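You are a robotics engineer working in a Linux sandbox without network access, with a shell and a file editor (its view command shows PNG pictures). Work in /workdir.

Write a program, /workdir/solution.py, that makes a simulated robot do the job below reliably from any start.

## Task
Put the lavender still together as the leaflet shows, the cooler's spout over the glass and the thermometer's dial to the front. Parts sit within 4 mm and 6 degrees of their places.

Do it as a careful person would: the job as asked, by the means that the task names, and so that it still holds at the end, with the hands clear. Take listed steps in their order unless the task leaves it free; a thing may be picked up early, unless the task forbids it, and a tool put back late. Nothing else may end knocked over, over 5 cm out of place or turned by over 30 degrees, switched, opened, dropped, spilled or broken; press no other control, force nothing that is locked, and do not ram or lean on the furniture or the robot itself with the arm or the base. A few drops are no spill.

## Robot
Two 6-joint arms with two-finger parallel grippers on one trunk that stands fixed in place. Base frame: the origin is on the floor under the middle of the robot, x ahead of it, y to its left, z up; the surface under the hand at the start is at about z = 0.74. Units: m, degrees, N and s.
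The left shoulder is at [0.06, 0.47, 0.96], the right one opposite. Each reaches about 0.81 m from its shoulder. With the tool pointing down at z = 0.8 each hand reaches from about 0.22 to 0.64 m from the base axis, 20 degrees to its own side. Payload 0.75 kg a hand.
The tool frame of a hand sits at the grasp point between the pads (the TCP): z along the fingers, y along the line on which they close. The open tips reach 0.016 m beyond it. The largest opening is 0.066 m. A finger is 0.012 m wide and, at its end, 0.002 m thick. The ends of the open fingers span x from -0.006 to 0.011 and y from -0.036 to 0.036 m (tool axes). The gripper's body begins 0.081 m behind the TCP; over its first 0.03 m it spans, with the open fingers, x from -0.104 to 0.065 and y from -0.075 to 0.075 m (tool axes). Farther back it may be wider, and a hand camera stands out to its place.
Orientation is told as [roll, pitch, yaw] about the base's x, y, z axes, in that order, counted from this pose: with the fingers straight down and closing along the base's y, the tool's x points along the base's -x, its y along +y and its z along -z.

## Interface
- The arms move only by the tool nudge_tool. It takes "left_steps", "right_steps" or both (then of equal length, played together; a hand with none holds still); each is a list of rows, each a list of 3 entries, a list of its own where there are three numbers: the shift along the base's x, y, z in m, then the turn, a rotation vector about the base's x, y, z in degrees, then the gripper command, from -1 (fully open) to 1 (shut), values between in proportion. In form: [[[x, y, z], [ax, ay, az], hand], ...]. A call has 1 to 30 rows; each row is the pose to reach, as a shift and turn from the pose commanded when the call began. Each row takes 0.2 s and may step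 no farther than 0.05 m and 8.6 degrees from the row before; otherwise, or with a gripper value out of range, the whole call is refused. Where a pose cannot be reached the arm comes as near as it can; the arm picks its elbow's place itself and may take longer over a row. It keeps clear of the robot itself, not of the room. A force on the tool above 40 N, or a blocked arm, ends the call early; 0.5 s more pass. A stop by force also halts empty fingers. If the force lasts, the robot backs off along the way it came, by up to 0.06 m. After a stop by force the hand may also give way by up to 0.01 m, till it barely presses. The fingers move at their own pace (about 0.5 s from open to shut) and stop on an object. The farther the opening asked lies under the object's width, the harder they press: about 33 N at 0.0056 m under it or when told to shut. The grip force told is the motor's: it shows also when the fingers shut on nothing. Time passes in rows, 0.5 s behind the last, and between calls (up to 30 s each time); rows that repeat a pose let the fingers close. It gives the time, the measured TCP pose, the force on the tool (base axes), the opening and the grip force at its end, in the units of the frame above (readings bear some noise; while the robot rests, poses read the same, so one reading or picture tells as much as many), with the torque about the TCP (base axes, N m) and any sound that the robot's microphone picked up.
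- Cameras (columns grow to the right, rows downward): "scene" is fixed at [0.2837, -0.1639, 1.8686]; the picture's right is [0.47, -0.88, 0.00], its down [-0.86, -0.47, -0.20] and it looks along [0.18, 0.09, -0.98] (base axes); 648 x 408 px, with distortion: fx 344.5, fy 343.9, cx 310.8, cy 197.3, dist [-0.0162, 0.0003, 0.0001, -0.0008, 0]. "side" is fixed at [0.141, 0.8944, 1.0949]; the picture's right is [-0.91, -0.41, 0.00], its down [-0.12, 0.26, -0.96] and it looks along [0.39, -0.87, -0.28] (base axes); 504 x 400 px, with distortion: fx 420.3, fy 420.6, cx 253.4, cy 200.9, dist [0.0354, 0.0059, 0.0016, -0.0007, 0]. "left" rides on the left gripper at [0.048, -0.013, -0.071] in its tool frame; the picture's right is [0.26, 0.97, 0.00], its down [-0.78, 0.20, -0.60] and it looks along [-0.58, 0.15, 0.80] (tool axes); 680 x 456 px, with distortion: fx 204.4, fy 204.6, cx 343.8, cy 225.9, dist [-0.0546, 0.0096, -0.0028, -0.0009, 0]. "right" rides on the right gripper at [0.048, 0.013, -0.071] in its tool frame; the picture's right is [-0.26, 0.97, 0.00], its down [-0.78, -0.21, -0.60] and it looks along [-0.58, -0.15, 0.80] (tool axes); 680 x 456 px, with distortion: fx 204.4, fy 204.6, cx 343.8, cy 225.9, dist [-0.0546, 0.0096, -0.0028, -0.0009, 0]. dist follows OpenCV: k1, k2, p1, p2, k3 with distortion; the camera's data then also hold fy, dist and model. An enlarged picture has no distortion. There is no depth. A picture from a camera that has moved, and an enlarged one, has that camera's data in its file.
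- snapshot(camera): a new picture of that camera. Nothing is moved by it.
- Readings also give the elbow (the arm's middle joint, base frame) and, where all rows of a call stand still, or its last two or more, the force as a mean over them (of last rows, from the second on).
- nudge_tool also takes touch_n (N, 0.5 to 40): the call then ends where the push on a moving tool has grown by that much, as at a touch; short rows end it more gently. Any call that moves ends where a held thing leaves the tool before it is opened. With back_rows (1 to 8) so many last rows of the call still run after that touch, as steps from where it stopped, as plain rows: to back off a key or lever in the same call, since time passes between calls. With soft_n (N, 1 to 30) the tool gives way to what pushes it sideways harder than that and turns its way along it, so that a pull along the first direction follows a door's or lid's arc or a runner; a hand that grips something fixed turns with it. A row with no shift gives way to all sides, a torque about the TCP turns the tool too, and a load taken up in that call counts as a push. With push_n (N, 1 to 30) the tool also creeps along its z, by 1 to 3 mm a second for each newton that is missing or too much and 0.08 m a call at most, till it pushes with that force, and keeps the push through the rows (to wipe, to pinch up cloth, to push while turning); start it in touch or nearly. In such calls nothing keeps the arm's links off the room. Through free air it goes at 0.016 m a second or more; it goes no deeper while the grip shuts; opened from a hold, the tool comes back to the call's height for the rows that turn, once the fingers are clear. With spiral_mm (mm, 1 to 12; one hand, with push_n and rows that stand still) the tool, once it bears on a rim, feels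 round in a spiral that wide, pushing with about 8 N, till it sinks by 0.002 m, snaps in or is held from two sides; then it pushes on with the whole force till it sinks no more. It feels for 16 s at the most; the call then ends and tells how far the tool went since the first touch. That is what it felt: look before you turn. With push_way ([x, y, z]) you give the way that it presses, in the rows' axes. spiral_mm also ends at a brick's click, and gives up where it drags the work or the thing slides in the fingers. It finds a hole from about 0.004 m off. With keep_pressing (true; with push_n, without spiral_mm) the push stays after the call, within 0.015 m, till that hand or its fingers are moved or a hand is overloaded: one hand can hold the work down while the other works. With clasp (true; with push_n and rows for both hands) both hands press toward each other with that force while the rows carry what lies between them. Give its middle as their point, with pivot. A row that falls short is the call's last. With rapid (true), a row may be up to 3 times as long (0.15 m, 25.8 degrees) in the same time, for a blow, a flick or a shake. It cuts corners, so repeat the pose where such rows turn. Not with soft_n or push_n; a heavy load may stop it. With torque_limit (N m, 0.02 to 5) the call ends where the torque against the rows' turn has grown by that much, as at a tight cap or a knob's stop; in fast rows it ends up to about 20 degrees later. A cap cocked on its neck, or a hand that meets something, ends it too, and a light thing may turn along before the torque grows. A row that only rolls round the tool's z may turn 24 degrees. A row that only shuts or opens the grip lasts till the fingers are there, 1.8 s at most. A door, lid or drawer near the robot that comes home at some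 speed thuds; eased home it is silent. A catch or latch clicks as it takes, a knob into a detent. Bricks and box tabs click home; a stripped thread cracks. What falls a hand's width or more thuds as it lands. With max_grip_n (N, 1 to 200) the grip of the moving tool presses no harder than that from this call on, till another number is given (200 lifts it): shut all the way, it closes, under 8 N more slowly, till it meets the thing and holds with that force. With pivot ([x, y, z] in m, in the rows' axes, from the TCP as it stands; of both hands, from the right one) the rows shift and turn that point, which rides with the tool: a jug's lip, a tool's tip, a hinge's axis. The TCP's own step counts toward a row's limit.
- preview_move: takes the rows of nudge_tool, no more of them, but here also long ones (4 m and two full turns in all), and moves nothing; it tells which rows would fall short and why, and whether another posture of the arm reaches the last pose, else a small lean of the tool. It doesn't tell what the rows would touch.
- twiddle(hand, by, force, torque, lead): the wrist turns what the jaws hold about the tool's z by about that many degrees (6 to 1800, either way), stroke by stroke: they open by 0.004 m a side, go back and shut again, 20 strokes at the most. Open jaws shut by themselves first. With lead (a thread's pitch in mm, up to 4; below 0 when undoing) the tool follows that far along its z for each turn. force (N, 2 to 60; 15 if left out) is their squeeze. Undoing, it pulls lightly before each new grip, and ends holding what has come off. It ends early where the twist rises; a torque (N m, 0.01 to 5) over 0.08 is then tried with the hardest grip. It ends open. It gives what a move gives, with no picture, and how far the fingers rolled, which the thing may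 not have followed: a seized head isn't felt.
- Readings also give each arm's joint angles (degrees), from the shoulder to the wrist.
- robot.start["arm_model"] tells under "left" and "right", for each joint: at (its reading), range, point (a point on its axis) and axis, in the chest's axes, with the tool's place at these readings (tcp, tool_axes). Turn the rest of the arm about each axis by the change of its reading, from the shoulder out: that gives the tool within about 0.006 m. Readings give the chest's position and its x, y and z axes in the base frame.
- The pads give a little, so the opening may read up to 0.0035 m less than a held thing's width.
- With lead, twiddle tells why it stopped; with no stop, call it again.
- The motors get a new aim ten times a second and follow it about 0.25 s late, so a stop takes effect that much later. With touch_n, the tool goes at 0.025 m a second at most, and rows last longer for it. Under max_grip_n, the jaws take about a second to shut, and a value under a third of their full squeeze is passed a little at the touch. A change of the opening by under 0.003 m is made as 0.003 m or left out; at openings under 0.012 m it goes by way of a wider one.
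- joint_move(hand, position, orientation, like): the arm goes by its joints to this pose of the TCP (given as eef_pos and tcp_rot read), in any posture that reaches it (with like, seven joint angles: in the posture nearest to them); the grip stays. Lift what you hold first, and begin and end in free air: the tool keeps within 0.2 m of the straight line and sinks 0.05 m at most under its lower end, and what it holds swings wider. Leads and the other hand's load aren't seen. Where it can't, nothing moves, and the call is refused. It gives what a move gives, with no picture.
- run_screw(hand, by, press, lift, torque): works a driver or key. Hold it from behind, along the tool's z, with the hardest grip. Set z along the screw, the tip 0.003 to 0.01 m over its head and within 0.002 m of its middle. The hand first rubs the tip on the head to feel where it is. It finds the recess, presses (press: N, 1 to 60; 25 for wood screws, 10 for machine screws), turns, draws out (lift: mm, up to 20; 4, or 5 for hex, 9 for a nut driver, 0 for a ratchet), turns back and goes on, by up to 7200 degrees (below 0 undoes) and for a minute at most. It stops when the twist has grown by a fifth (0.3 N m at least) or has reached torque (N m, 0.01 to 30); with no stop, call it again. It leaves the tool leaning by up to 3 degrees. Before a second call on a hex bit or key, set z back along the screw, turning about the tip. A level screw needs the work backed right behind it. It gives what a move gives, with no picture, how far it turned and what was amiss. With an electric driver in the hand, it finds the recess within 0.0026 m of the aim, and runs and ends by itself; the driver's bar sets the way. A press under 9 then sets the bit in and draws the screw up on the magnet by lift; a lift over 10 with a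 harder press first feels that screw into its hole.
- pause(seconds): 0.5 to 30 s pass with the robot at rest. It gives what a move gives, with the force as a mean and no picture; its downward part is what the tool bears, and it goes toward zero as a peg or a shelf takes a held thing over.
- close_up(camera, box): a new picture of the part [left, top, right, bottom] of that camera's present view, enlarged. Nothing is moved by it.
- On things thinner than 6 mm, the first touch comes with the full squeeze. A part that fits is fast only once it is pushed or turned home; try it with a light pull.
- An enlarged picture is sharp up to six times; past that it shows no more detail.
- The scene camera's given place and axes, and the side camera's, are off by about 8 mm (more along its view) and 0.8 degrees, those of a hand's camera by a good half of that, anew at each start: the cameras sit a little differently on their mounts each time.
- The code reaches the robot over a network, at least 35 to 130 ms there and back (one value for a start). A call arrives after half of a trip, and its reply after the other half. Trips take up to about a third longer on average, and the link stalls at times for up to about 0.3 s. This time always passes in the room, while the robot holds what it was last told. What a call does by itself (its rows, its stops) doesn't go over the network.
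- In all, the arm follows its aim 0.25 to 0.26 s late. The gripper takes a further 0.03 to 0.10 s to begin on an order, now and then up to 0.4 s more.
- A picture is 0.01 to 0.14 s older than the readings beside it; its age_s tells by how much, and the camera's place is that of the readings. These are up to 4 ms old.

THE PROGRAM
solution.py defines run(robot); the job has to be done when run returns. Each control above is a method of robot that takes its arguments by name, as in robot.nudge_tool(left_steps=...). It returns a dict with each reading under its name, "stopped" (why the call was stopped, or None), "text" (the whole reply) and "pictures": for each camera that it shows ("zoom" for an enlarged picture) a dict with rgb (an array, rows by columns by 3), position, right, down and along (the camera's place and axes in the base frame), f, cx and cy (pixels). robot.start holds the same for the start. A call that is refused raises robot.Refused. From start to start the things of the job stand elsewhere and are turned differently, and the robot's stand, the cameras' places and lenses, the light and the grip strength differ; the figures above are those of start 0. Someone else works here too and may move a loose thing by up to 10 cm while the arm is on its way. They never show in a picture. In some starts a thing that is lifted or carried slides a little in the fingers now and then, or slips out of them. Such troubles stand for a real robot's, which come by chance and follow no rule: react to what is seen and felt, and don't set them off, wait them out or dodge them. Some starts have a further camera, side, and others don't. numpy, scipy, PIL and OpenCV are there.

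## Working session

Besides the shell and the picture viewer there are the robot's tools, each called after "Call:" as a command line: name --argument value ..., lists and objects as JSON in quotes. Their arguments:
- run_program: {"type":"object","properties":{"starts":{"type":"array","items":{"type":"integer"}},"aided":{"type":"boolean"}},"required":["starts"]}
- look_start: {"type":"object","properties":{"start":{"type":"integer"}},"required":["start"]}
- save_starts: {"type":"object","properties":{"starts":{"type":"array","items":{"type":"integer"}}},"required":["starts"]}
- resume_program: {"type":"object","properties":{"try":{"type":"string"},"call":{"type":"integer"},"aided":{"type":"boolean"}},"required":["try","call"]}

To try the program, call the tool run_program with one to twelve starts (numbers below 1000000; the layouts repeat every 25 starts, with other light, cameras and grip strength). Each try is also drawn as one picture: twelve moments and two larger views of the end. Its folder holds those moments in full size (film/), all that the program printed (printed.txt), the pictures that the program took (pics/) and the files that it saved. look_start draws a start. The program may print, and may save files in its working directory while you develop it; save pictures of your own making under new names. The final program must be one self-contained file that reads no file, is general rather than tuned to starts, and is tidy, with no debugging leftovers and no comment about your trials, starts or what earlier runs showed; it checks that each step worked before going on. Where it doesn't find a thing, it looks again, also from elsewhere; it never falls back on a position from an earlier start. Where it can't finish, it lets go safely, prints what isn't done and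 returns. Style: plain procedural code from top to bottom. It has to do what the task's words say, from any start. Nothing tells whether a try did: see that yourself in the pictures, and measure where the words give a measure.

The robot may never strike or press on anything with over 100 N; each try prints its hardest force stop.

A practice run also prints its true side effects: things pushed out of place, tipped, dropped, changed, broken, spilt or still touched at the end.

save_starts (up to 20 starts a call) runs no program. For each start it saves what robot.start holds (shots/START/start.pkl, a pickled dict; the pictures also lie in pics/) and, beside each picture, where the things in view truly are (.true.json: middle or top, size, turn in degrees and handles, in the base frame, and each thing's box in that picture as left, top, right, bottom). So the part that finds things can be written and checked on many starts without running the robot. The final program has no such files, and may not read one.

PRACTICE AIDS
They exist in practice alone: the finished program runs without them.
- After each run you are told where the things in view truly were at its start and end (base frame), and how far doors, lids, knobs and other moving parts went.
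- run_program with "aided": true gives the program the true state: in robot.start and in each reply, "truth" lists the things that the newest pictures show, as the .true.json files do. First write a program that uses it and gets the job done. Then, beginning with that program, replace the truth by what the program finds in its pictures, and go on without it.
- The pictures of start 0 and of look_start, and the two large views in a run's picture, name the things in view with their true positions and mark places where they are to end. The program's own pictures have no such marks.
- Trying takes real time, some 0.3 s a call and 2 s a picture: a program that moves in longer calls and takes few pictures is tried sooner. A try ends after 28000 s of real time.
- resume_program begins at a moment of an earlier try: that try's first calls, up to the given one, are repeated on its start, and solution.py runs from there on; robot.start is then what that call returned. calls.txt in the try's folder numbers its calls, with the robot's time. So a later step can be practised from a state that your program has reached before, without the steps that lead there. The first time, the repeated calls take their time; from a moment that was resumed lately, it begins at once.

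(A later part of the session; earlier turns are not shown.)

```bash
cd /workdir && cat src/75_look.py src/80_handle.py
```

```text
# ---------------------------------------------------------------- looking

GOOD_FIT, POOR_FIT = 0.45, 0.3
SEARCH_ORDER = ["board", "rest", "pot", "bucket", "dome", "stove", "pedestal", "coil", "column", "burner", "sieve",
                "glass"]
VIEWS = [(0.4, 0.12, 1.05, -25, 5), (0.4, 0.32, 1.0, 10, 15), (0.52, 0.25, 1.0, -70, 25), (0.45, 0.1, 0.97, -10, 20)]


def picture_of(job, camera, around=None):
    """A new picture; an enlarged one of the given points, where they are in view."""
    picture = None
    if around is not None:
        lens = job["lenses"][camera]
        local = apply(inverse(pose_of(job["belief"], camera + " camera")), around)
        pixels, size = project(lens, local), np.array(lens["rgb"].shape[1::-1])
        half = max(*(np.ptp(pixels, axis=0) / size / 2 * 1.15), 1 / 12) * size
        low = np.clip((pixels.min(0) + pixels.max(0)) / 2 - half, 0, np.maximum(size - 2 * half, 0))
        if half[0] < 0.45 * size[0] and local[:, 2].min() > 0.02:
            box = np.r_[low, low + 2 * half].astype(int).tolist()
            picture = job["robot"].close_up(camera=camera, box=box)["pictures"]["zoom"]
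    picture = picture or job["robot"].snapshot(camera=camera)["pictures"][camera]
    if camera not in job["colours"]:
        job["colours"][camera] = colour_table(colour_cast(job["lenses"][camera]))
    return prepare(dict(picture, camera=camera), job["colours"][camera])


def surroundings(belief, names, margin):
    points = cloud_of(belief, names)[::10]
    return np.r_[points - (margin, 0, 0), points + (margin, 0, 0), points - (0, margin, 0), points + (0, margin, 0)]


def overview(job):
    corners = [(x, y, TABLE) for x in WORK_AREA[:, 0] for y in WORK_AREA[:, 1]]
    return picture_of(job, "scene", np.array(corners))


def fit_of(fits, names):
    """How well the named things fit a picture, taken together."""
    counts, qualities = np.array([fits.get(name, (0, 0)) for name in names]).T
    return counts @ qualities / (counts.sum() + 2)


def resting_attitudes(name):
    """The poses in which a part can lie on the table when it has fallen over, with its middle over the origin."""
    mesh = MESHES[name]
    centre = mesh["areas"] @ mesh["centres"] / mesh["areas"].sum()
    planes = ConvexHull(mesh["points"]).equations
    heights = -(planes[:, :3] @ centre + planes[:, 3])
    feet = centre + heights[:, None] * planes[:, :3]
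    stable = np.flatnonzero((feet @ planes[:, :3].T + planes[:, 3]).max(1) < 0.0005)
    told_by = slice(0, 3) if name in ("pipe", "dial") else slice(2, 3)
    downs, attitudes = [-UP] * (name not in ("pipe", "dial")), []
    for k in stable[np.argsort(heights[stable])]:
        down = planes[k, :3]
        if all(np.abs(down - other)[told_by].max() > 0.25 for other in downs):
            axes = Rotation.align_vectors([-UP], [down])[0].as_matrix()
            downs.append(down)
            attitudes.append(frame(heights[k] * UP - axes @ centre, axes))
    return attitudes


def attitudes_of(name, fallen):
    """The poses about the origin in which to look for a thing."""
    yaws = frame(axes=about("z", np.arange(0, 360, 10 if name in ("board", "rest", "pipe") else 20) * DEG))
    if name in ("board", "rest"):
        return list(yaws @ frame(-middle_of(name, np.eye(4)) * (1, 1, 0)))
    attitudes = [] if name in ("pipe", "dial") else [frame()]
    for attitude in resting_attitudes(name) if fallen else []:
        attitudes += [attitude] if attitude[2, 2] < -0.99 else list(yaws @ attitude)
    return attitudes


def with_riders(belief, names):
    """The belief with the pipe and the thermometer, if they are named, on the pipe rest."""
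    if "pipe" in names:
        belief = with_frame(belief, "pipe", frame(), spread((0.7, 0.7, 0.2), 0.3), "rest")
    if "dial" in names:
        belief = with_frame(belief, "dial", frame((0, 0.046, 0)), spread((0.5, 0.5, 0.2), (0.5, 0.5, 4)), "rest")
    return belief


def find(job, name, picture, fallen=False):
    """Searches a picture for a thing and checks the likeliest places closely; tells whether it was found."""
    names = [name] + job["on rest"] * (name == "rest")
    belief, guesses, best = without(job["belief"], *names), [], GOOD_FIT
    for score, pose in best_places(belief, picture, name, attitudes_of(name, fallen)):
        if len(guesses) < 4 + 6 * fallen and not overlaps(belief, name, pose) \
                and all(np.abs(pose - guess[1]).max() > 0.025 for guess in guesses):
            trial = with_riders(with_sighting(belief, picture, name, pose), names[1:])
            trial, fits = fitted(trial, picture, names)
            guesses.append((score + fit_of(fits, names), pose, trial))
    for _, _, trial in sorted(guesses, key=lambda guess: -guess[0])[:2 + fallen]:
        close = picture_of(job, picture["camera"], surroundings(trial, [name], 0.03))
        trial, fits = fitted(loosened(trial, name, spread((1.5, 1.5, 0), 0)), close, names)
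        if name in ("pot", "bucket", "stove", "coil"):
            trial = loosened(best_turned(trial, close, name), name, spread(0, (0, 0, 4)))
            trial, fits = fitted(trial, close, names)
        if fit_of(fits, names) > best:
            job["belief"], best = trial, fit_of(fits, names)
            if not fallen:
                break
    return best > GOOD_FIT


def sought(belief, picture, name, wider):
    """Lays a thing on a picture, both close to where it is believed to be and as far off as the wider belief allows."""
    names = with_load(belief, name)
    near, far = fitted(belief, picture, names), fitted(wider, picture, names)
    return far if fit_of(far[1], names) > max(fit_of(near[1], names) + 0.04, POOR_FIT) else near


def look(job, camera, name=None, slack=None, around=None):
    """Learns from a new picture, in which the named thing may be off by about slack; tells how each thing fits."""
    picture, belief = picture_of(job, camera, around), job["belief"]
    others = [other for other in things_in(belief) if other not in with_load(belief, name)]
    trial, fits = fitted(belief, picture, others)
    sound = [other for other in fits if fits[other][1] > POOR_FIT]
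    belief = trial if len(sound) == len(fits) else fitted(belief, picture, sound)[0]
    if name:
        held = name in job["held"].values()
        pivot = pose_of(belief, belief["parent"][name]) @ frame(PAD) if held else \
            frame(middle_of(name, pose_of(belief, name)))
        trial, fit = sought(loosened(belief, name, slack / 6, pivot), picture, name, loosened(belief, name, slack, pivot))
        belief = trial if fit_of(fit, with_load(belief, name)) > POOR_FIT else belief
        fits.update(fit)
    job["belief"] = belief
    return picture, fits


def go_to_view(job, hand, view):
    x, y, z, azimuth, tilt = view
    side = 1 if hand == "left" else -1
    travel(job, hand, joints_for(hand, frame((x, side * y, z), aimed(side * azimuth * DEG, tilt * DEG))))


def get_to_know(job, hand):
    """Looks at the table from a few sides, to learn how this arm and its camera differ from their readings."""
    for view, opening in zip(VIEWS, (0.066, 0.02, 0.04, 0.066)):
        job["opening"][hand] = opening
        go_to_view(job, hand, view)
        picture = picture_of(job, hand)
        job["belief"] = fitted(job["belief"], picture, [f"{hand} finger {side}" for side in FINGER_MESHES])[0]
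        job["belief"] = fitted(job["belief"], picture, things_in(job["belief"]))[0]
    park(job, hand)


def missing(job):
    return [name for name in SEARCH_ORDER + ["pipe", "dial"]
            if name not in job["belief"]["value"] and name not in job["on rest"]]


def search(job, picture):
    for name in missing(job):
        find(job, name, picture, name in job["touched"])
    clouds = [cloud_of(job["belief"], [name]) for name in things_in(job["belief"])]
    job["leaflet"] = max([job["leaflet"]] + [cloud[:, 0].max() + 0.02 for cloud in clouds if cloud[:, 1].mean() > 0.1])


def search_with_hands(job):
    """Looks for what the scene camera does not show from one place after another."""
    for hand in HANDS:
        for x, y, _, azimuth, tilt in VIEWS:
            if missing(job):
                go_to_view(job, hand, (x - 0.05, y, 1.14, azimuth, tilt + 10))
                search(job, look(job, hand)[0])
        park(job, hand)
    if missing(job):
        raise Mishap("could not find the " + " and the ".join(missing(job)))


def take_stock(job):
    """Checks from above that the loose things are where they were, and looks for those that are not."""
    picture = overview(job)
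    for name in things_in(job["belief"]):
        if name != "board" and name not in job["done"] + job["on rest"]:
            names = with_load(job["belief"], name)
            fits = fitted(loosened(job["belief"], name, spread((1.5, 1.5, 0), 0)), picture, names)[1]
            if fit_of(fits, names) < GOOD_FIT and sum(count for count, _ in fits.values()) > 8:
                job["belief"] = without(job["belief"], *names)
    search(job, picture)


# ---------------------------------------------------------------- taking and placing

# Each part in the leaflet's order: what it stands on, where on that (mm), and the lifts (mm) from which it goes in
# and at which it is clear of all.
STEPS = {
    "burner": ("board", (18, 85, 16), 10, 25),
    "glass": ("board", (-44, -85, 16), 10, 25),
    "stove": ("board", (18, 85, 16), 10, 58),
    "pedestal": ("board", (18, -85, 16), 10, 25),
    "pot": ("stove", (0, 0, 50), 12, 28),
    "bucket": ("pedestal", (0, 0, 69), 11, 28),
    "column": ("pot", (0, 0, 80), 12, 28),
    "coil": ("bucket", (0, 0, 10), 10, 90),
    "sieve": ("column", (0, 0, 9), 45, 58),
    "dome": ("column", (0, 0, 42), 12, 42),
    "pipe": ("dome", (0, 0, -14.6), 15, 30),
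    "dial": ("pipe", (0, 0, 93.6), 24, 38),
}
WEIGHTS = {"burner": 0.9, "glass": 0.6, "stove": 0.6, "pedestal": 0.6, "pot": 1.6, "bucket": 1.1, "column": 0.6,
           "coil": 1.0, "sieve": 0.4, "dome": 0.8, "pipe": 0.6, "dial": 0.3, "rest": 1.4}
BACK = 0.05
SHOVED, SLID, SETTLED = spread((6, 6, 0), (0, 0, 5)), spread((5, 1, 5), (3, 8, 3)), spread(2.5, 3)


def seat_of(job, name):
    """Where a part belongs, going by where the part under it stands."""
    support, place, entry, clear = STEPS[name]
    belief = job["belief"]
    pose = frame(apply(pose_of(belief, support), np.array(place) * MM), pose_of(belief, "board")[:3, :3])
    if name == "pipe":
        head, tail = apply(pose_of(belief, "dome"), (0, 0, 0.0857)), apply(pose_of(belief, "coil"), (0, 0, 0.105))
        axes = about("z", np.arctan2(tail[0] - head[0], head[1] - tail[1]))
        pose = frame((*(head + tail)[:2] / 2, pose[2, 3]), axes) @ frame((0, 0.085, 0))
    return Stop(pose, support, entry, clear)


def feet_of(name):
    """The points of a part that have to find their seat."""
    return np.array({"pipe": [(0, 0, 92), (0, -170, 18)], "dial": [(0, 0, 20)]}.get(name, [(0, 0, 0)])) * MM


def is_seated(job, name):
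    error = inverse(seat_of(job, name).pose) @ pose_of(job["belief"], name)
    miss = apply(error, feet_of(name)) - feet_of(name)
    yaw = 0 if name in ROUND + ("coil",) else wrap(yaw_of(error), 2 * np.pi / ALIKE_TURNS.get(name, 1))
    return np.linalg.norm(miss[:, :2], axis=1).max() < 0.0035 and np.abs(miss[:, 2]).max() < 0.003 \
        and error[2, 2] > np.cos(4.5 * DEG) and abs(yaw) < 4.5 * DEG


def tool_of(job, hand):
    return pose_of(job["belief"], hand + " tool")


def look_at(job, hand, name, slack, around=None):
    picture, fits = look(job, hand, name, slack, around)
    if fit_of(fits, with_load(job["belief"], name)) < POOR_FIT + 0.05:
        raise Mishap(f"the {name} is not where it should be")
    return picture


def take(job, name, move):
    hand = move.hand
    park(job, HANDS[hand == "left"])
    job["opening"][hand], job["busy"] = move.grip.opening * MM, name
    tool = move.start.pose @ move.grasp
    travel(job, hand, joints_to_reach(job["belief"], hand, shifted(tool, way_out(tool) * BACK)))
    for back in (0.028, 0, 0):
        picture = look_at(job, hand, name, SHOVED if name not in job["touched"] else np.maximum(SHOVED, SETTLED))
        if name == "coil" and back and name not in job["touched"]:
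            job["belief"] = loosened(best_turned(job["belief"], picture, name), name, spread(0, (0, 0, 4)))
            job["touched"].add(name)
        if np.abs(pose_of(job["belief"], name) - move.start.pose)[:3].max() > 0.15:
            return False
        tool = pose_of(job["belief"], name) @ move.grasp
        goal = shifted(tool, way_out(tool) * back)
        if np.linalg.norm(goal[:3, 3] - tool_of(job, hand)[:3, 3]) > 0.006:
            glide(job, hand, goal)
        settle(job, hand, goal, [PAD], 0.002 if back else 0.001, 0.004 if back else 0.0013)
    job["touched"].add(name)
    set_opening(job, hand, 0)
    if not -min(0.005, 0.7 * move.grip.width * MM) < job["belief"]["width"][hand] - move.grip.width * MM < 0.004:
        raise Mishap(f"the fingers did not close on the {name}")
    job["on rest"] = [other for other in job["on rest"] if other != name]
    belief = fastened(job["belief"], name, hand + " tool")
    job["belief"] = loosened(belief, name, spread(1, 1.5), tool_of(job, hand) @ frame(PAD))
    job["held"][hand], job["load"][hand], job["grip width"] = name, WEIGHTS[name], belief["width"][hand]
    glide(job, hand, shifted(tool_of(job, hand), UP * move.start.clear * MM))
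    look_at(job, hand, name, SLID)
    return True


def tool_for(job, name, stop, lift):
    """The tool's pose that holds the part this many millimetres over its stop, as things are now believed to stand."""
    pose = stop.pose
    if stop.support:
        seat = seat_of(job, name).pose
        pose = seat @ frame(axes=about("z", np.round(yaw_of(inverse(seat) @ pose) / (10 * DEG)) * 10 * DEG))
    return shifted(pose, UP * lift * MM) @ inverse(job["belief"]["value"][name])


def bring_to(job, hand, name, stop, lift, sideways, upright):
    feet, goal = apply(job["belief"]["value"][name], feet_of(name)), tool_for(job, name, stop, lift)
    aside, above = miss_of(job, hand, goal, feet)
    if max(aside, abs(above)) > 0.005:
        glide(job, hand, goal)
    settle(job, hand, goal, feet, sideways, upright)


def lower(job, hand, name, stop):
    """Lowers the held part from just over its stop; tells whether it went all the way down."""
    feet = apply(job["belief"]["value"][name], feet_of(name))
    for lift in np.linspace(stop.entry, -1.5, 2 + stop.entry // 20)[1:]:
        glide(job, hand, tool_for(job, name, stop, lift), 0.004)
        if miss_of(job, hand, tool_for(job, name, stop, lift), feet)[1] > 0.007:
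            break
    else:
        settle(job, hand, tool_for(job, name, stop, -1), feet, 0.003, 0.002, 2)
    look(job, hand, name, SLID)
    feet = apply(job["belief"]["value"][name], feet_of(name))
    return miss_of(job, hand, tool_for(job, name, stop, 0), feet)[1] < 0.0025


def let_go(job, hand, opening):
    name = job["held"][hand]
    if name:
        job["belief"] = loosened(fastened(job["belief"], name, None), name, spread(0.7, 0.7))
    job["held"][hand], job["load"][hand] = None, 0
    set_opening(job, hand, opening)
    job["trim"][hand] = np.zeros(6)
    glide(job, hand, shifted(tool_of(job, hand), way_out(tool_of(job, hand)) * BACK))


def put(job, name, move, stop):
    hand = move.hand
    travel(job, hand, joints_to_reach(job["belief"], hand, tool_for(job, name, stop, stop.clear + 5)))
    look_at(job, hand, name, SLID)
    bring_to(job, hand, name, stop, stop.clear, 0.002, 0.004)
    for _ in range(3):
        for _ in range(2):
            look_at(job, hand, name, SLID)
            bring_to(job, hand, name, stop, stop.entry, 0.0008 if stop.support else 0.003, 0.002)
        if lower(job, hand, name, stop):
            let_go(job, hand, move.grip.opening * MM)
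            look_at(job, hand, name, SETTLED)
            return
        job["trim"][hand] = np.zeros(6)
        glide(job, hand, tool_for(job, name, stop, stop.entry + 3))
        if stop.support:
            job["belief"] = loosened(job["belief"], stop.support, spread((1, 1, 0.3), 0.2))
    raise Mishap(f"the {name} does not go down")
```

```bash
cd /workdir && cat src/85_job.py src/90_run.py dev/hooks.py; cat build.sh
```

```text
# ---------------------------------------------------------------- the job

STAGE = frame((-0.165, -0.06, 0))
COMFORTABLE = 6
RESTING_AREAS = [(np.arange(0.4, 0.61, 0.04), side * np.arange(0.24, 0.45, 0.04)) for side in (-1, 1)] \
    + [(np.arange(0.31, 0.36, 0.02), np.arange(-0.1, 0.11, 0.04))]


def on_table(name, pose):
    return Stop(pose, None, 8, 14 if name == "rest" else 35)


def standing(job, name):
    """The stop at which a part is now."""
    pose = pose_of(job["belief"], name)
    stop = on_table(name, pose)
    if name in STEPS and STEPS[name][0] in job["done"] + ["board"] \
            and np.linalg.norm((pose - seat_of(job, name).pose)[:2, 3]) < 0.03:
        return stop._replace(clear=max(stop.clear, STEPS[name][3]))
    return stop


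def best_move(job, name, goal):
    """The best move of a thing to a stop for which there is a clear way, or None."""
    belief = job["belief"]
    for move in moves_between(job, name, standing(job, name), goal)[:15]:
        ends = [joints_to_reach(belief, move.hand, shifted(stop.pose, UP * stop.clear * MM) @ move.grasp)
                for stop in (move.start, move.goal)]
        if best_way(job, move.hand, *ends, name, move.grasp) is not None:
            return move
    return None


def resting_places(job, name):
    """Stops on free parts of the table at which a part may be put down to be taken anew."""
    room = room_without(job, name)
    yaws = frame(axes=about("z", np.arange(0, 360, 45) * DEG))
    attitudes = [] if name in ("pipe", "dial") else [frame()] if name in ROUND else list(yaws)
    if pose_of(job["belief"], name)[2, 2] < 0.9 or not attitudes:
        attitudes += [yaw @ attitude for attitude in resting_attitudes(name) if attitude[2, 2] > -0.9 for yaw in yaws]
    stops = []
    for area in RESTING_AREAS:
        spots = np.array([(x, y, TABLE) for x, y in product(*area)])
        free = room[0].query(spots + UP * 0.02)[0].clip(0, 0.12) - 0.1 * np.linalg.norm(spots - spots.mean(0), axis=1)
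        poses = [shifted(attitude, spots[free.argmax()]) for attitude in attitudes]
        stops += [on_table(name, pose) for pose in poses if room[0].query(apply(pose, CLOUDS[name][::5]))[0].min() > 0.015]
    return stops


def next_move(job, name):
    """A move to the part's seat, or else the first of the moves that get it there by way of the table."""
    direct = best_move(job, name, seat_of(job, name))
    if direct and direct.cost < COMFORTABLE:
        return direct
    stops = [standing(job, name)] + resting_places(job, name) + [seat_of(job, name)]
    hops = np.full((len(stops), len(stops)), np.inf)
    for _, _, _, alike, costs in grasp_costs(job, name, stops):
        costs = costs.reshape(len(stops), alike, -1).min(1)
        hops = np.minimum(hops, [2 + (row + costs).min(1) for row in costs])
    hops[0, -1] = 2 + direct.cost if direct else np.inf
    to_go = np.r_[np.full(len(stops) - 1, np.inf), 0]
    for _ in range(3):
        to_go[1:] = np.minimum(to_go, (hops + to_go).min(1))[1:]
    total = hops[0] + to_go
    moves = (best_move(job, name, stops[k]) for k in np.argsort(total)[:6] if np.isfinite(total[k]))
    return next((move for move in moves if move), None)


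def carry_out(job, name, move):
    if move is None:
        raise Mishap(f"there is no way to move the {name}")
    if take(job, name, move):
        job["move"] = move
        put(job, name, move, move.goal)


def shift_rest(job, pose):
    """Slides the pipe rest, just clear of the table, to this pose unless it stands there."""
    if np.abs(pose_of(job["belief"], "rest") - pose)[:3, 3].max() < 0.02:
        return False
    carry_out(job, "rest", best_move(job, "rest", on_table("rest", pose)))
    return True


def advance(job, name):
    """Makes the next move that brings a part nearer to its seat."""
    if name == "dial" and name in job["on rest"]:
        job.setdefault("rest's place", pose_of(job["belief"], "rest"))
        if shift_rest(job, pose_of(job["belief"], "board") @ STAGE):
            return
    carry_out(job, name, next_move(job, name))
    if is_seated(job, name):
        job["done"].append(name)


def recover(job):
    """Frees the hands after a mishap, takes them out of the way and finds out how things stand."""
    for hand in HANDS:
        name = job["held"][hand]
        if name and holds(job, hand):
            put(job, name, job["move"], job["move"].start)
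        elif np.abs(job["belief"]["joints"][hand] - parked_joints(hand)).max() > 5 * DEG:
            let_go(job, hand, max(job["opening"][hand], min(job["belief"]["width"][hand] + 0.02, FULL_OPENING)))
            if name:
                job["belief"] = without(job["belief"], *with_load(job["belief"], name))
        park(job, hand)
    take_stock(job)
    search_with_hands(job)


def run(robot):
    lenses = robot.start["pictures"]
    job = {"robot": robot, "lenses": lenses, "colours": {}, "belief": first_belief(lenses), "leaflet": 0.7,
           "command": {}, "trim": dict.fromkeys(HANDS, np.zeros(6)), "load": dict.fromkeys(HANDS, 0),
           "opening": dict.fromkeys(HANDS, FULL_OPENING), "held": dict.fromkeys(HANDS),
           "on rest": ["pipe", "dial"], "touched": set(), "done": []}
    take_in(job, robot.start)
    for hand in HANDS:
        jump(job, hand, parked_joints(hand))
    take_stock(job)
    for hand in HANDS[::-1]:
        get_to_know(job, hand)
    search_with_hands(job)
    mishaps = []
    for _ in range(40):
        try:
            to_do = [name for name in STEPS if name not in job["done"]]
            if to_do:
                advance(job, to_do[0])
            elif "rest's place" not in job or not shift_rest(job, job["rest's place"]):
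                break
        except Mishap as mishap:
            mishaps.append(str(mishap))
            print(mishap)
            if len(mishaps) > 6:
                break
            recover(job)
    for hand in HANDS:
        park(job, hand)
    print("Not done:", [name for name in STEPS if name not in job["done"]])


# ======== dev hooks
import time as _time, pickle as _pickle, builtins as _bi
_LOG=open('log.txt','w')
def _p(*a,**k): _bi.print(*a,file=_LOG,flush=True)
np.set_printoptions(suppress=True, precision=1, linewidth=200)
_TN={'spirit burner':'burner','stove ring':'stove','still pot':'pot','still column':'column','lavender sieve':'sieve','onion dome':'dome','catch glass':'glass','cooler pedestal':'pedestal','cooler bucket':'bucket','cooling coil':'coil','swan neck pipe':'pipe','dial thermometer':'dial','pipe rest':'rest'}
_D={'calls':0,'pics':0,'truth':{},'looks':[],'job':None,'t0':_time.time(),'servo':[],'reply':None}
class _Robot:
    def __init__(s,r): s._r=r;s.start=r.start
    def __getattr__(s,k):
        f=getattr(s._r,k)
        def g(**a):
            r=f(**a);_D['calls']+=1
            if r.get('pictures'): _D['pics']+=1
            elif 't' in r: _D['reply']=r
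            for t in r.get('truth') or []: _D['truth'][_TN.get(t['name'],t['name'])]=dict(t,call=_D['calls'])
            if r.get('stopped'): _p('   STOPPED',k,r['stopped'],'|',r['text'][:80].replace('\n',' '))
            return r
        return g
def _wrap(name,after=None,before=None):
    f=globals()[name]
    def g(*a,**k):
        s=before(*a,**k) if before else None
        r=f(*a,**k)
        if after: after(r,s,*a,**k)
        return r
    globals()[name]=g
def _head(tag):
    def b(job,*a,**k):
        _D['job']=job
        _p('[%d %.0fs] %s'%(_D['calls'],_time.time()-_D['t0'],tag),*[x for x in a if isinstance(x,str)])
        if tag=='take':
            n,x=a;f=lambda t:'az%d t%d r%d'%(np.arctan2(t[1,2],t[0,2])/DEG,np.arccos(-t[2,2])/DEG,np.arcsin(t[2,1])/DEG)
            _p('   plan',x.hand,'%.1f'%x.cost,f(x.start.pose@x.grasp),'->',f(x.goal.pose@x.grasp),x.goal.support,x.goal.pose[:3,3]/MM)
        if tag in('take','put'): _D['name']=a[0]
    return b
def _vs_truth(job,n):
    t=_D['truth'].get(n);p=pose_of(job['belief'],n)
    s='%s at %s tilt %.1f yaw %.0f'%(n,(p[:3,3]-(0,0,TABLE))/MM,np.arccos(min(1,p[2,2]))/DEG,yaw_of(p)/DEG)
    if t and t['call']==_D['calls']:
        c=apply(p,np.array({'bucket':(-10.5,0,42.5),'pipe':(0,-85,80),'dial':(0,0,48.4),'rest':(0,-67.5,50)}.get(n,(0,0,CLOUDS[n][:,2].max()/2/MM)))*MM)
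        s+=' | est-true %s foot %.0f tilt %s yaw %s'%((c-t['centre'])/MM,(t['foot_top_z'][0]-TABLE)/MM,t['tilt'],t['yaw']+90)
    return s
def _look_b(job,camera,*a,**k): return job['belief']
def _look_a(r,b0,job,camera,*a,**k):
    P,fits=r;n=_D.get('name');b=job['belief']
    s='   look%d %s '%(_D['pics'],camera)+' '.join('%s%d:%d'%(m[:3],v[0],v[1]*100) for m,v in fits.items())
    if camera in HANDS: s+=' | tool %s'%((pose_of(b,camera+' tool')-pose_of(b0,camera+' tool'))[:3,3]/MM)
    if n in b['value']:
        if n in job['held'].values() and n in b0['value']:
            d=b['value'][n]@inverse(b0['value'][n]);s+=' inhand %s %s'%((apply(d,PAD)-PAD)/MM,turn_of(d[:3,:3])/DEG)
        s+='\n       '+_vs_truth(job,n)
    _p(s,flush=True)
    _D['looks'].append((_D['pics'],{k:v for k,v in P.items() if k not in('rgb','smooth','table','maps')},dict(b0,cov=b0['cov'].astype('f')),dict(b,cov=None),dict(job['held']),n,dict(_D['truth'])))
def _settle_b(job,hand,goal,points,*a,**k): return _D['calls'],miss_of(job,hand,goal,points)
def _settle_a(r,s,job,hand,goal,points,*a,**k):
    m=miss_of(job,hand,goal,points)
    _p('   settle %d: %.1f,%.1f -> %.1f,%.1f'%(_D['calls']-s[0],s[1][0]/MM,s[1][1]/MM,m[0]/MM,m[1]/MM),'' if r else 'FAIL','trim',np.round(job['trim'][hand]/DEG,2).tolist())
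def _glide_a(r,s,job,hand,goal,*a,**k):
    _p('   glide miss',(pose_of(job['belief'],hand+' tool')-goal)[:3,3]/MM,'F',_D['reply'][hand+'_contact_force'])
def _play_a(r,s,job,hand,commands,**k):
    _D['servo'].append((hand,job['held'][hand],np.array(commands)[-4:],job['belief']['joints'][hand],_D['reply'][hand+'_contact_force'],_D['calls']))
def _open_a(r,s,job,hand,o,**k): _p('   opening %.1f -> %.1f force %s'%(o/MM,job['belief']['width'][hand]/MM,_D['reply'][hand+'_gripper_force']))
def _find_a(r,s,job,n,*a,**k): _p('   find',n,r,_vs_truth(job,n) if r else '')
for _n in ('take_stock','get_to_know','take','put','recover','search_with_hands','resting_places'): _wrap(_n,before=_head(_n))
_wrap('look',_look_a,_look_b);_wrap('settle',_settle_a,_settle_b);_wrap('glide',_glide_a);_wrap('set_opening',_open_a);_wrap('play',_play_a);_wrap('find',_find_a)
_wrap('lower',lambda r,s,*a:_p('   lower',r));_wrap('is_seated',lambda r,s,job,n:_p('   seated',n,r,(inverse(seat_of(job,n).pose)@pose_of(job['belief'],n))[:3,3]/MM))
class Mishap(Exception):
    def __init__(s,m): super().__init__(m);_p('   MISHAP',_D['calls'],m)
_run=run
def run(robot):
    try: _run(_Robot(robot))
    except Exception:
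        import traceback;_p(traceback.format_exc());print(traceback.format_exc()[-400:])
    print('END',_D['calls'],'calls',_D['pics'],'pics %.0fs cpu %.0fs'%(_time.time()-_D['t0'],_time.process_time()))
    _pickle.dump({'looks':_D['looks'],'servo':_D['servo'],'tints':{c:colour_cast(p) for c,p in robot.start['pictures'].items()}},open('log.pkl','wb'))
#!/bin/bash
# build.sh [final] : concatenates src into solution.py (with dev hooks unless final)
cd /workdir
if [ "$1" = final ]; then cat src/*.py > solution.py; else cat src/*.py dev/hooks.py $@ > solution.py; fi
python3 -m py_compile solution.py && wc -l solution.py
```

```bash
cd /workdir && grep -n "take pipe" -A60 runs/016_start3/log.txt | cut -c1-260
```

```text
585:[418 1178s] take pipe
586-   plan right 4.1 az40 t80 r-80 -> az9 t80 r-79 dome [531.8  80.6 914.1]
587-   look159 right res277:86 sto4:62 pot13:66 buc80:62 col15:35 coi15:74 sie5:2 dom28:81 pip107:86 | tool [-0.2  0.1  0.1]
588-       pipe at [ 732.1 -224.9    0.3] tilt 0.2 yaw 31 | est-true [ 4.3 -2.  -0.6] foot 16 tilt 0 yaw 30.0
589-   glide miss [ 0.6 -1.5  1.8] F [7.5, 1.2, -2.1]
590-   settle 0: 1.7,1.9 -> 1.7,1.9  trim [0.0, 0.0, 0.0, 0.0, 0.0, 0.0]
591-   look160 right res230:85 gla2:47 sto6:83 ped1:86 pot17:64 buc72:59 col20:42 coi16:76 sie4:0 dom27:78 pip121:87 | tool [ 0.1  0.1 -0.1]
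592-       pipe at [ 732.3 -224.3    0.3] tilt 0.2 yaw 31 | est-true [ 4.3 -1.5 -0.6] foot 16 tilt 0 yaw 30.0
593-   glide miss [ 0.9 -0.9  1. ] F [8.0, 1.4, -3.4]
594-   settle 1: 1.3,1.0 -> 1.0,-1.4  trim [0.02, -0.02, 0.09, 0.03, 0.0, -0.03]
595-   look161 right res238:86 bur1:3 sto14:70 ped3:87 pot28:63 buc58:57 col23:42 coi6:76 sie4:0 dom29:82 pip166:86 | tool [0.1 0.  0. ]
596-       pipe at [ 732.1 -224.4    0.3] tilt 0.2 yaw 31 | est-true [ 4.1 -1.6 -0.6] foot 16 tilt 0 yaw 30.0
597-   settle 1: 0.9,-1.4 -> 0.5,-0.4  trim [0.04, -0.04, 0.1, 0.12, 0.06, -0.14]
598-   opening 0.0 -> 11.2 force 32.7
599-   glide miss [-0.2 -1.5 -1.2] F [7.6, 0.3, -4.2]
600-   look162 right res387:86 pot2:88 buc15:83 col23:45 coi11:60 sie9:3 dom31:81 pip153:84 | tool [ 0.1  0.1 -0.1] inhand [ 0.5 -1.5 -0.6] [-0.2  0.6  1.8]
601-       pipe at [ 730.1 -222.7   37.8] tilt 1.8 yaw 29 | est-true [ 2.5 -2.6  0.2] foot 47 tilt 2 yaw 29.0
602-[432 1215s] put pipe
603-   look163 right pot40:80 col62:60 dom30:81 pip154:84 | tool [0.3 0.8 0.9] inhand [-0.  -0.1 -0.3] [0.2 0.2 0. ]
604-       pipe at [532.9  79.4 210.4] tilt 0.3 yaw -1 | est-true [-1.2 -2.2  0.8] foot 225 tilt 2 yaw -1.0
605-   glide miss [-1.  -0.6 -1.3] F [0.1, 0.6, -3.0]
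606-   settle 0: 2.0,-1.8 -> 2.0,-1.8  trim [0.04, -0.04, 0.1, 0.12, 0.06, -0.14]
607-   look164 right pot44:83 col61:59 dom28:77 pip150:85 | tool [0.1 0.3 0.1] inhand [ 0.1  0.  -0.2] [ 0.  -0.2  0. ]
608-       pipe at [530.   79.6 202.3] tilt 0.4 yaw -0 | est-true [-0.7 -2.   0.7] foot 217 tilt 2 yaw 0.0
609-   glide miss [-0.4 -1.3 -0.6] F [1.2, 3.0, -1.8]
610-   settle 3: 1.6,-0.8 -> 0.6,1.0  trim [0.05, 0.15, -0.07, 0.05, 0.07, -0.01]
611-   look165 right boa9:82 pot50:81 col60:61 dom24:69 pip151:84 | tool [0.5 0.4 0.1] inhand [-0.  -0.1  0.1] [0.1 0.3 0. ]
612-       pipe at [532.9  80.8 190. ] tilt 0.1 yaw -1 | est-true [-1.1 -2.3  0.9] foot 204 tilt 2 yaw -1.0
613-   settle 0: 0.6,1.1 -> 0.6,1.1  trim [0.05, 0.15, -0.07, 0.05, 0.07, -0.01]
614-   glide miss [-1.2  0.2  2.8] F [-2.2, -0.7, -1.5]
615-   settle 1: 1.3,2.4 -> 0.9,1.9  trim [0.02, 0.23, -0.12, 0.09, 0.06, 0.01]
616-   look166 right boa29:86 pot60:69 col60:57 dom15:73 pip155:85 | tool [0.2 0.4 0. ] inhand [-0.1 -0.  -0.3] [ 0.1  0.9 -0. ]
617-       pipe at [533.5  81.6 174.5] tilt 0.4 yaw -1 | est-true [ 0.4 -2.1 -0.2] foot 190 tilt 1 yaw -1.0
618-   lower True
619-   opening 32.0 -> 32.0 force 0.0
620-   glide miss [ 0.4 -1.6  0.7] F [-0.5, -0.1, -0.8]
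621-   look167 right boa89:81 sto22:13 pot69:70 col27:66 dom15:67 pip108:88 | tool [0.4 0.4 0.3]
622-       pipe at [532.9  81.7 174.5] tilt 0.4 yaw -1 | est-true [ 1.5 -1.9  0.9] foot 190 tilt 0 yaw -1.0
623-   seated pipe True [0.5 0.7 0.6]
624-   MISHAP 450 there is no way to move the rest
625-[450 1290s] recover
626-   opening 52.0 -> 51.8 force 0.1
627-   glide miss [-0.2 -1.  -0.6] F [1.2, 0.0, -1.7]
628-[453 1302s] take_stock
629-[454 1302s] search_with_hands
630-   MISHAP 454 there is no way to move the rest
631-[454 1305s] recover
632-[454 1305s] take_stock
633-[455 1308s] search_with_hands
634-   MISHAP 455 there is no way to move the rest
635-[455 1310s] recover
636-[455 1310s] take_stock
637-[456 1313s] search_with_hands
638-   MISHAP 456 there is no way to move the rest
```

```bash
cd /workdir && grep -n "take burner" -B22 -A50 runs/016_start11/log.txt | cut -c1-260 | head -110
```

```text
1-[2 3s] take_stock
2-   find board True board at [511.4  -4.2   0. ] tilt 0.0 yaw -0
3-   find rest True rest at [ 693.  -236.2   -0. ] tilt 0.0 yaw 26
4-   find pot True pot at [407.7 262.5   0. ] tilt 0.0 yaw 96 | est-true [ 3.7 -0.5  0. ] foot 0 tilt 0 yaw 96.0
5-   find bucket True bucket at [ 400.7 -240.4    0. ] tilt 0.0 yaw 84 | est-true [ 6.6 -3.8  0.5] foot 0 tilt 0 yaw 31.0
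6-   find dome True dome at [594.3 223.5  -0. ] tilt 0.0 yaw -0 | est-true [ 2.3 -0.5 -0.2] foot 0 tilt 0 yaw -7.0
7-   find stove True stove at [460.1 412.   -0. ] tilt 0.0 yaw 14 | est-true [ 3.1  1.  -0.1] foot 0 tilt 0 yaw 14.0
8-   find pedestal True pedestal at [ 560.1 -363.8   -0. ] tilt 0.0 yaw 0 | est-true [-1.9  2.2  0.5] foot 0 tilt 0 yaw -21.0
9-   find coil True coil at [ 518.1 -280.5    0. ] tilt 0.0 yaw -10 | est-true [-2.   3.5  0.5] foot 0 tilt 0 yaw 6.0
10-   find column True column at [589.1 427.7   0. ] tilt 0.0 yaw -0 | est-true [2.1 0.7 0. ] foot 0 tilt 0 yaw -8.0
11-   find burner True burner at [665.8 413.8   0. ] tilt 0.0 yaw -0 | est-true [ 1.8  0.8 -0.5] foot 0 tilt 0 yaw 7.0
12-   find sieve True sieve at [ 502.3 -467.1   -0. ] tilt 0.0 yaw 0 | est-true [-2.7  2.9 -0.2] foot 0 tilt 0 yaw -3.0
13-   find glass True glass at [ 572.9 -468.6   -0. ] tilt 0.0 yaw 0 | est-true [-2.1  2.4 -0.1] foot 0 tilt 0 yaw 28.0
14-[15 50s] get_to_know right
15-[24 75s] get_to_know left
16-[33 99s] search_with_hands
17:[33 100s] take burner
18-   plan left 3.4 az-20 t20 r0 -> az-40 t19 r0 board [536.2  85.1 756.1]
19-   look22 left col44:88 dom36:81 bur70:84 | tool [-0.1 -0.9 -0.6]
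20-       burner at [670.2 413.9   0. ] tilt 0.0 yaw -0 | est-true [ 6.2  0.9 -0.5] foot 0 tilt 0 yaw 7.0
21-   glide miss [-0.8  0.1 -1.4] F [-2.4, 0.0, -0.5]
22-   settle 0: 0.8,-1.4 -> 0.8,-1.4  trim [0.0, 0.0, 0.0, 0.0, 0.0, 0.0]
23-   look23 left col67:88 bur78:81 | tool [-0.2 -0.3 -0.2]
24-       burner at [670.1 413.8  -0. ] tilt 0.0 yaw -0 | est-true [ 6.1  0.9 -0.5] foot 0 tilt 0 yaw 7.0
25-   glide miss [-0.8  0.8  1.3] F [-10.7, 0.0, 0.3]
26-   settle 1: 1.2,1.3 -> 1.0,-0.5  trim [-0.0, 0.06, -0.03, -0.09, -0.1, 0.12]
27-   look24 left col119:87 bur73:73 | tool [ 0.1 -0.3 -0.3]
28-       burner at [669.8 413.8  -0. ] tilt 0.0 yaw -0 | est-true [ 5.8  0.8 -0.5] foot 0 tilt 0 yaw 7.0
29-   settle 0: 0.6,-0.9 -> 0.6,-0.9  trim [-0.0, 0.06, -0.03, -0.09, -0.1, 0.12]
30-   opening 0.0 -> 48.2 force 32.2
31-   glide miss [ 0.   0.1 -0.9] F [0.5, -0.1, -2.6]
32-   look25 left col50:88 dom6:80 bur86:72 | tool [ 0.1  0.1 -0.1] inhand [-0.3  0.7 -0.1] [-0.  -0.1 -0. ]
33-       burner at [670.5 414.6  34.2] tilt 0.0 yaw -0 | est-true [ 5.5  0.6 -0.3] foot 34 tilt 0 yaw 7.0
34-[44 125s] put burner
35-   STOPPED nudge_tool stopped in row 7 (left hand): the held thing left the tool; the commanded pose is now the measured one | t: 95.4 left_eef_pos: [0.663, 0.3786, 0.8502] left_tcp_rot: [0.9, -17.9, -22.3] 
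36-   MISHAP 46 the left arm was stopped in row 7 (left hand): the held thing left the tool; the commanded pose is now the measured one
37-[46 130s] recover
38-   opening 20.0 -> 20.0 force 0.0
39-   glide miss [-0.1 -0.8 -1.9] F [13.2, -1.8, 0.7]
40-[50 140s] take_stock
41-   find burner True burner at [677.7 438.7  34.2] tilt 140.6 yaw -119 | est-true [ 6.   1.7 -2.7] foot 0 tilt 0 yaw 8.0
42-[54 149s] search_with_hands
43-[54 149s] resting_places burner
44-   MISHAP 54 there is no way to move the burner
45-[54 157s] recover
46-[54 157s] take_stock
47-[55 163s] search_with_hands
48-[55 164s] resting_places burner
49-   MISHAP 55 there is no way to move the burner
50-[55 173s] recover
51-[55 173s] take_stock
52-[56 180s] search_with_hands
53-[56 181s] resting_places burner
54-   MISHAP 56 there is no way to move the burner
55-[56 189s] recover
56-[56 189s] take_stock
57-[57 196s] search_with_hands
58-[57 196s] resting_places burner
59-   MISHAP 57 there is no way to move the burner
60-[57 205s] recover
61-[57 205s] take_stock
62-[58 214s] search_with_hands
63-[58 214s] resting_places burner
64-   MISHAP 58 there is no way to move the burner
65-[58 223s] recover
66-[58 223s] take_stock
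67-[59 231s] search_with_hands
```

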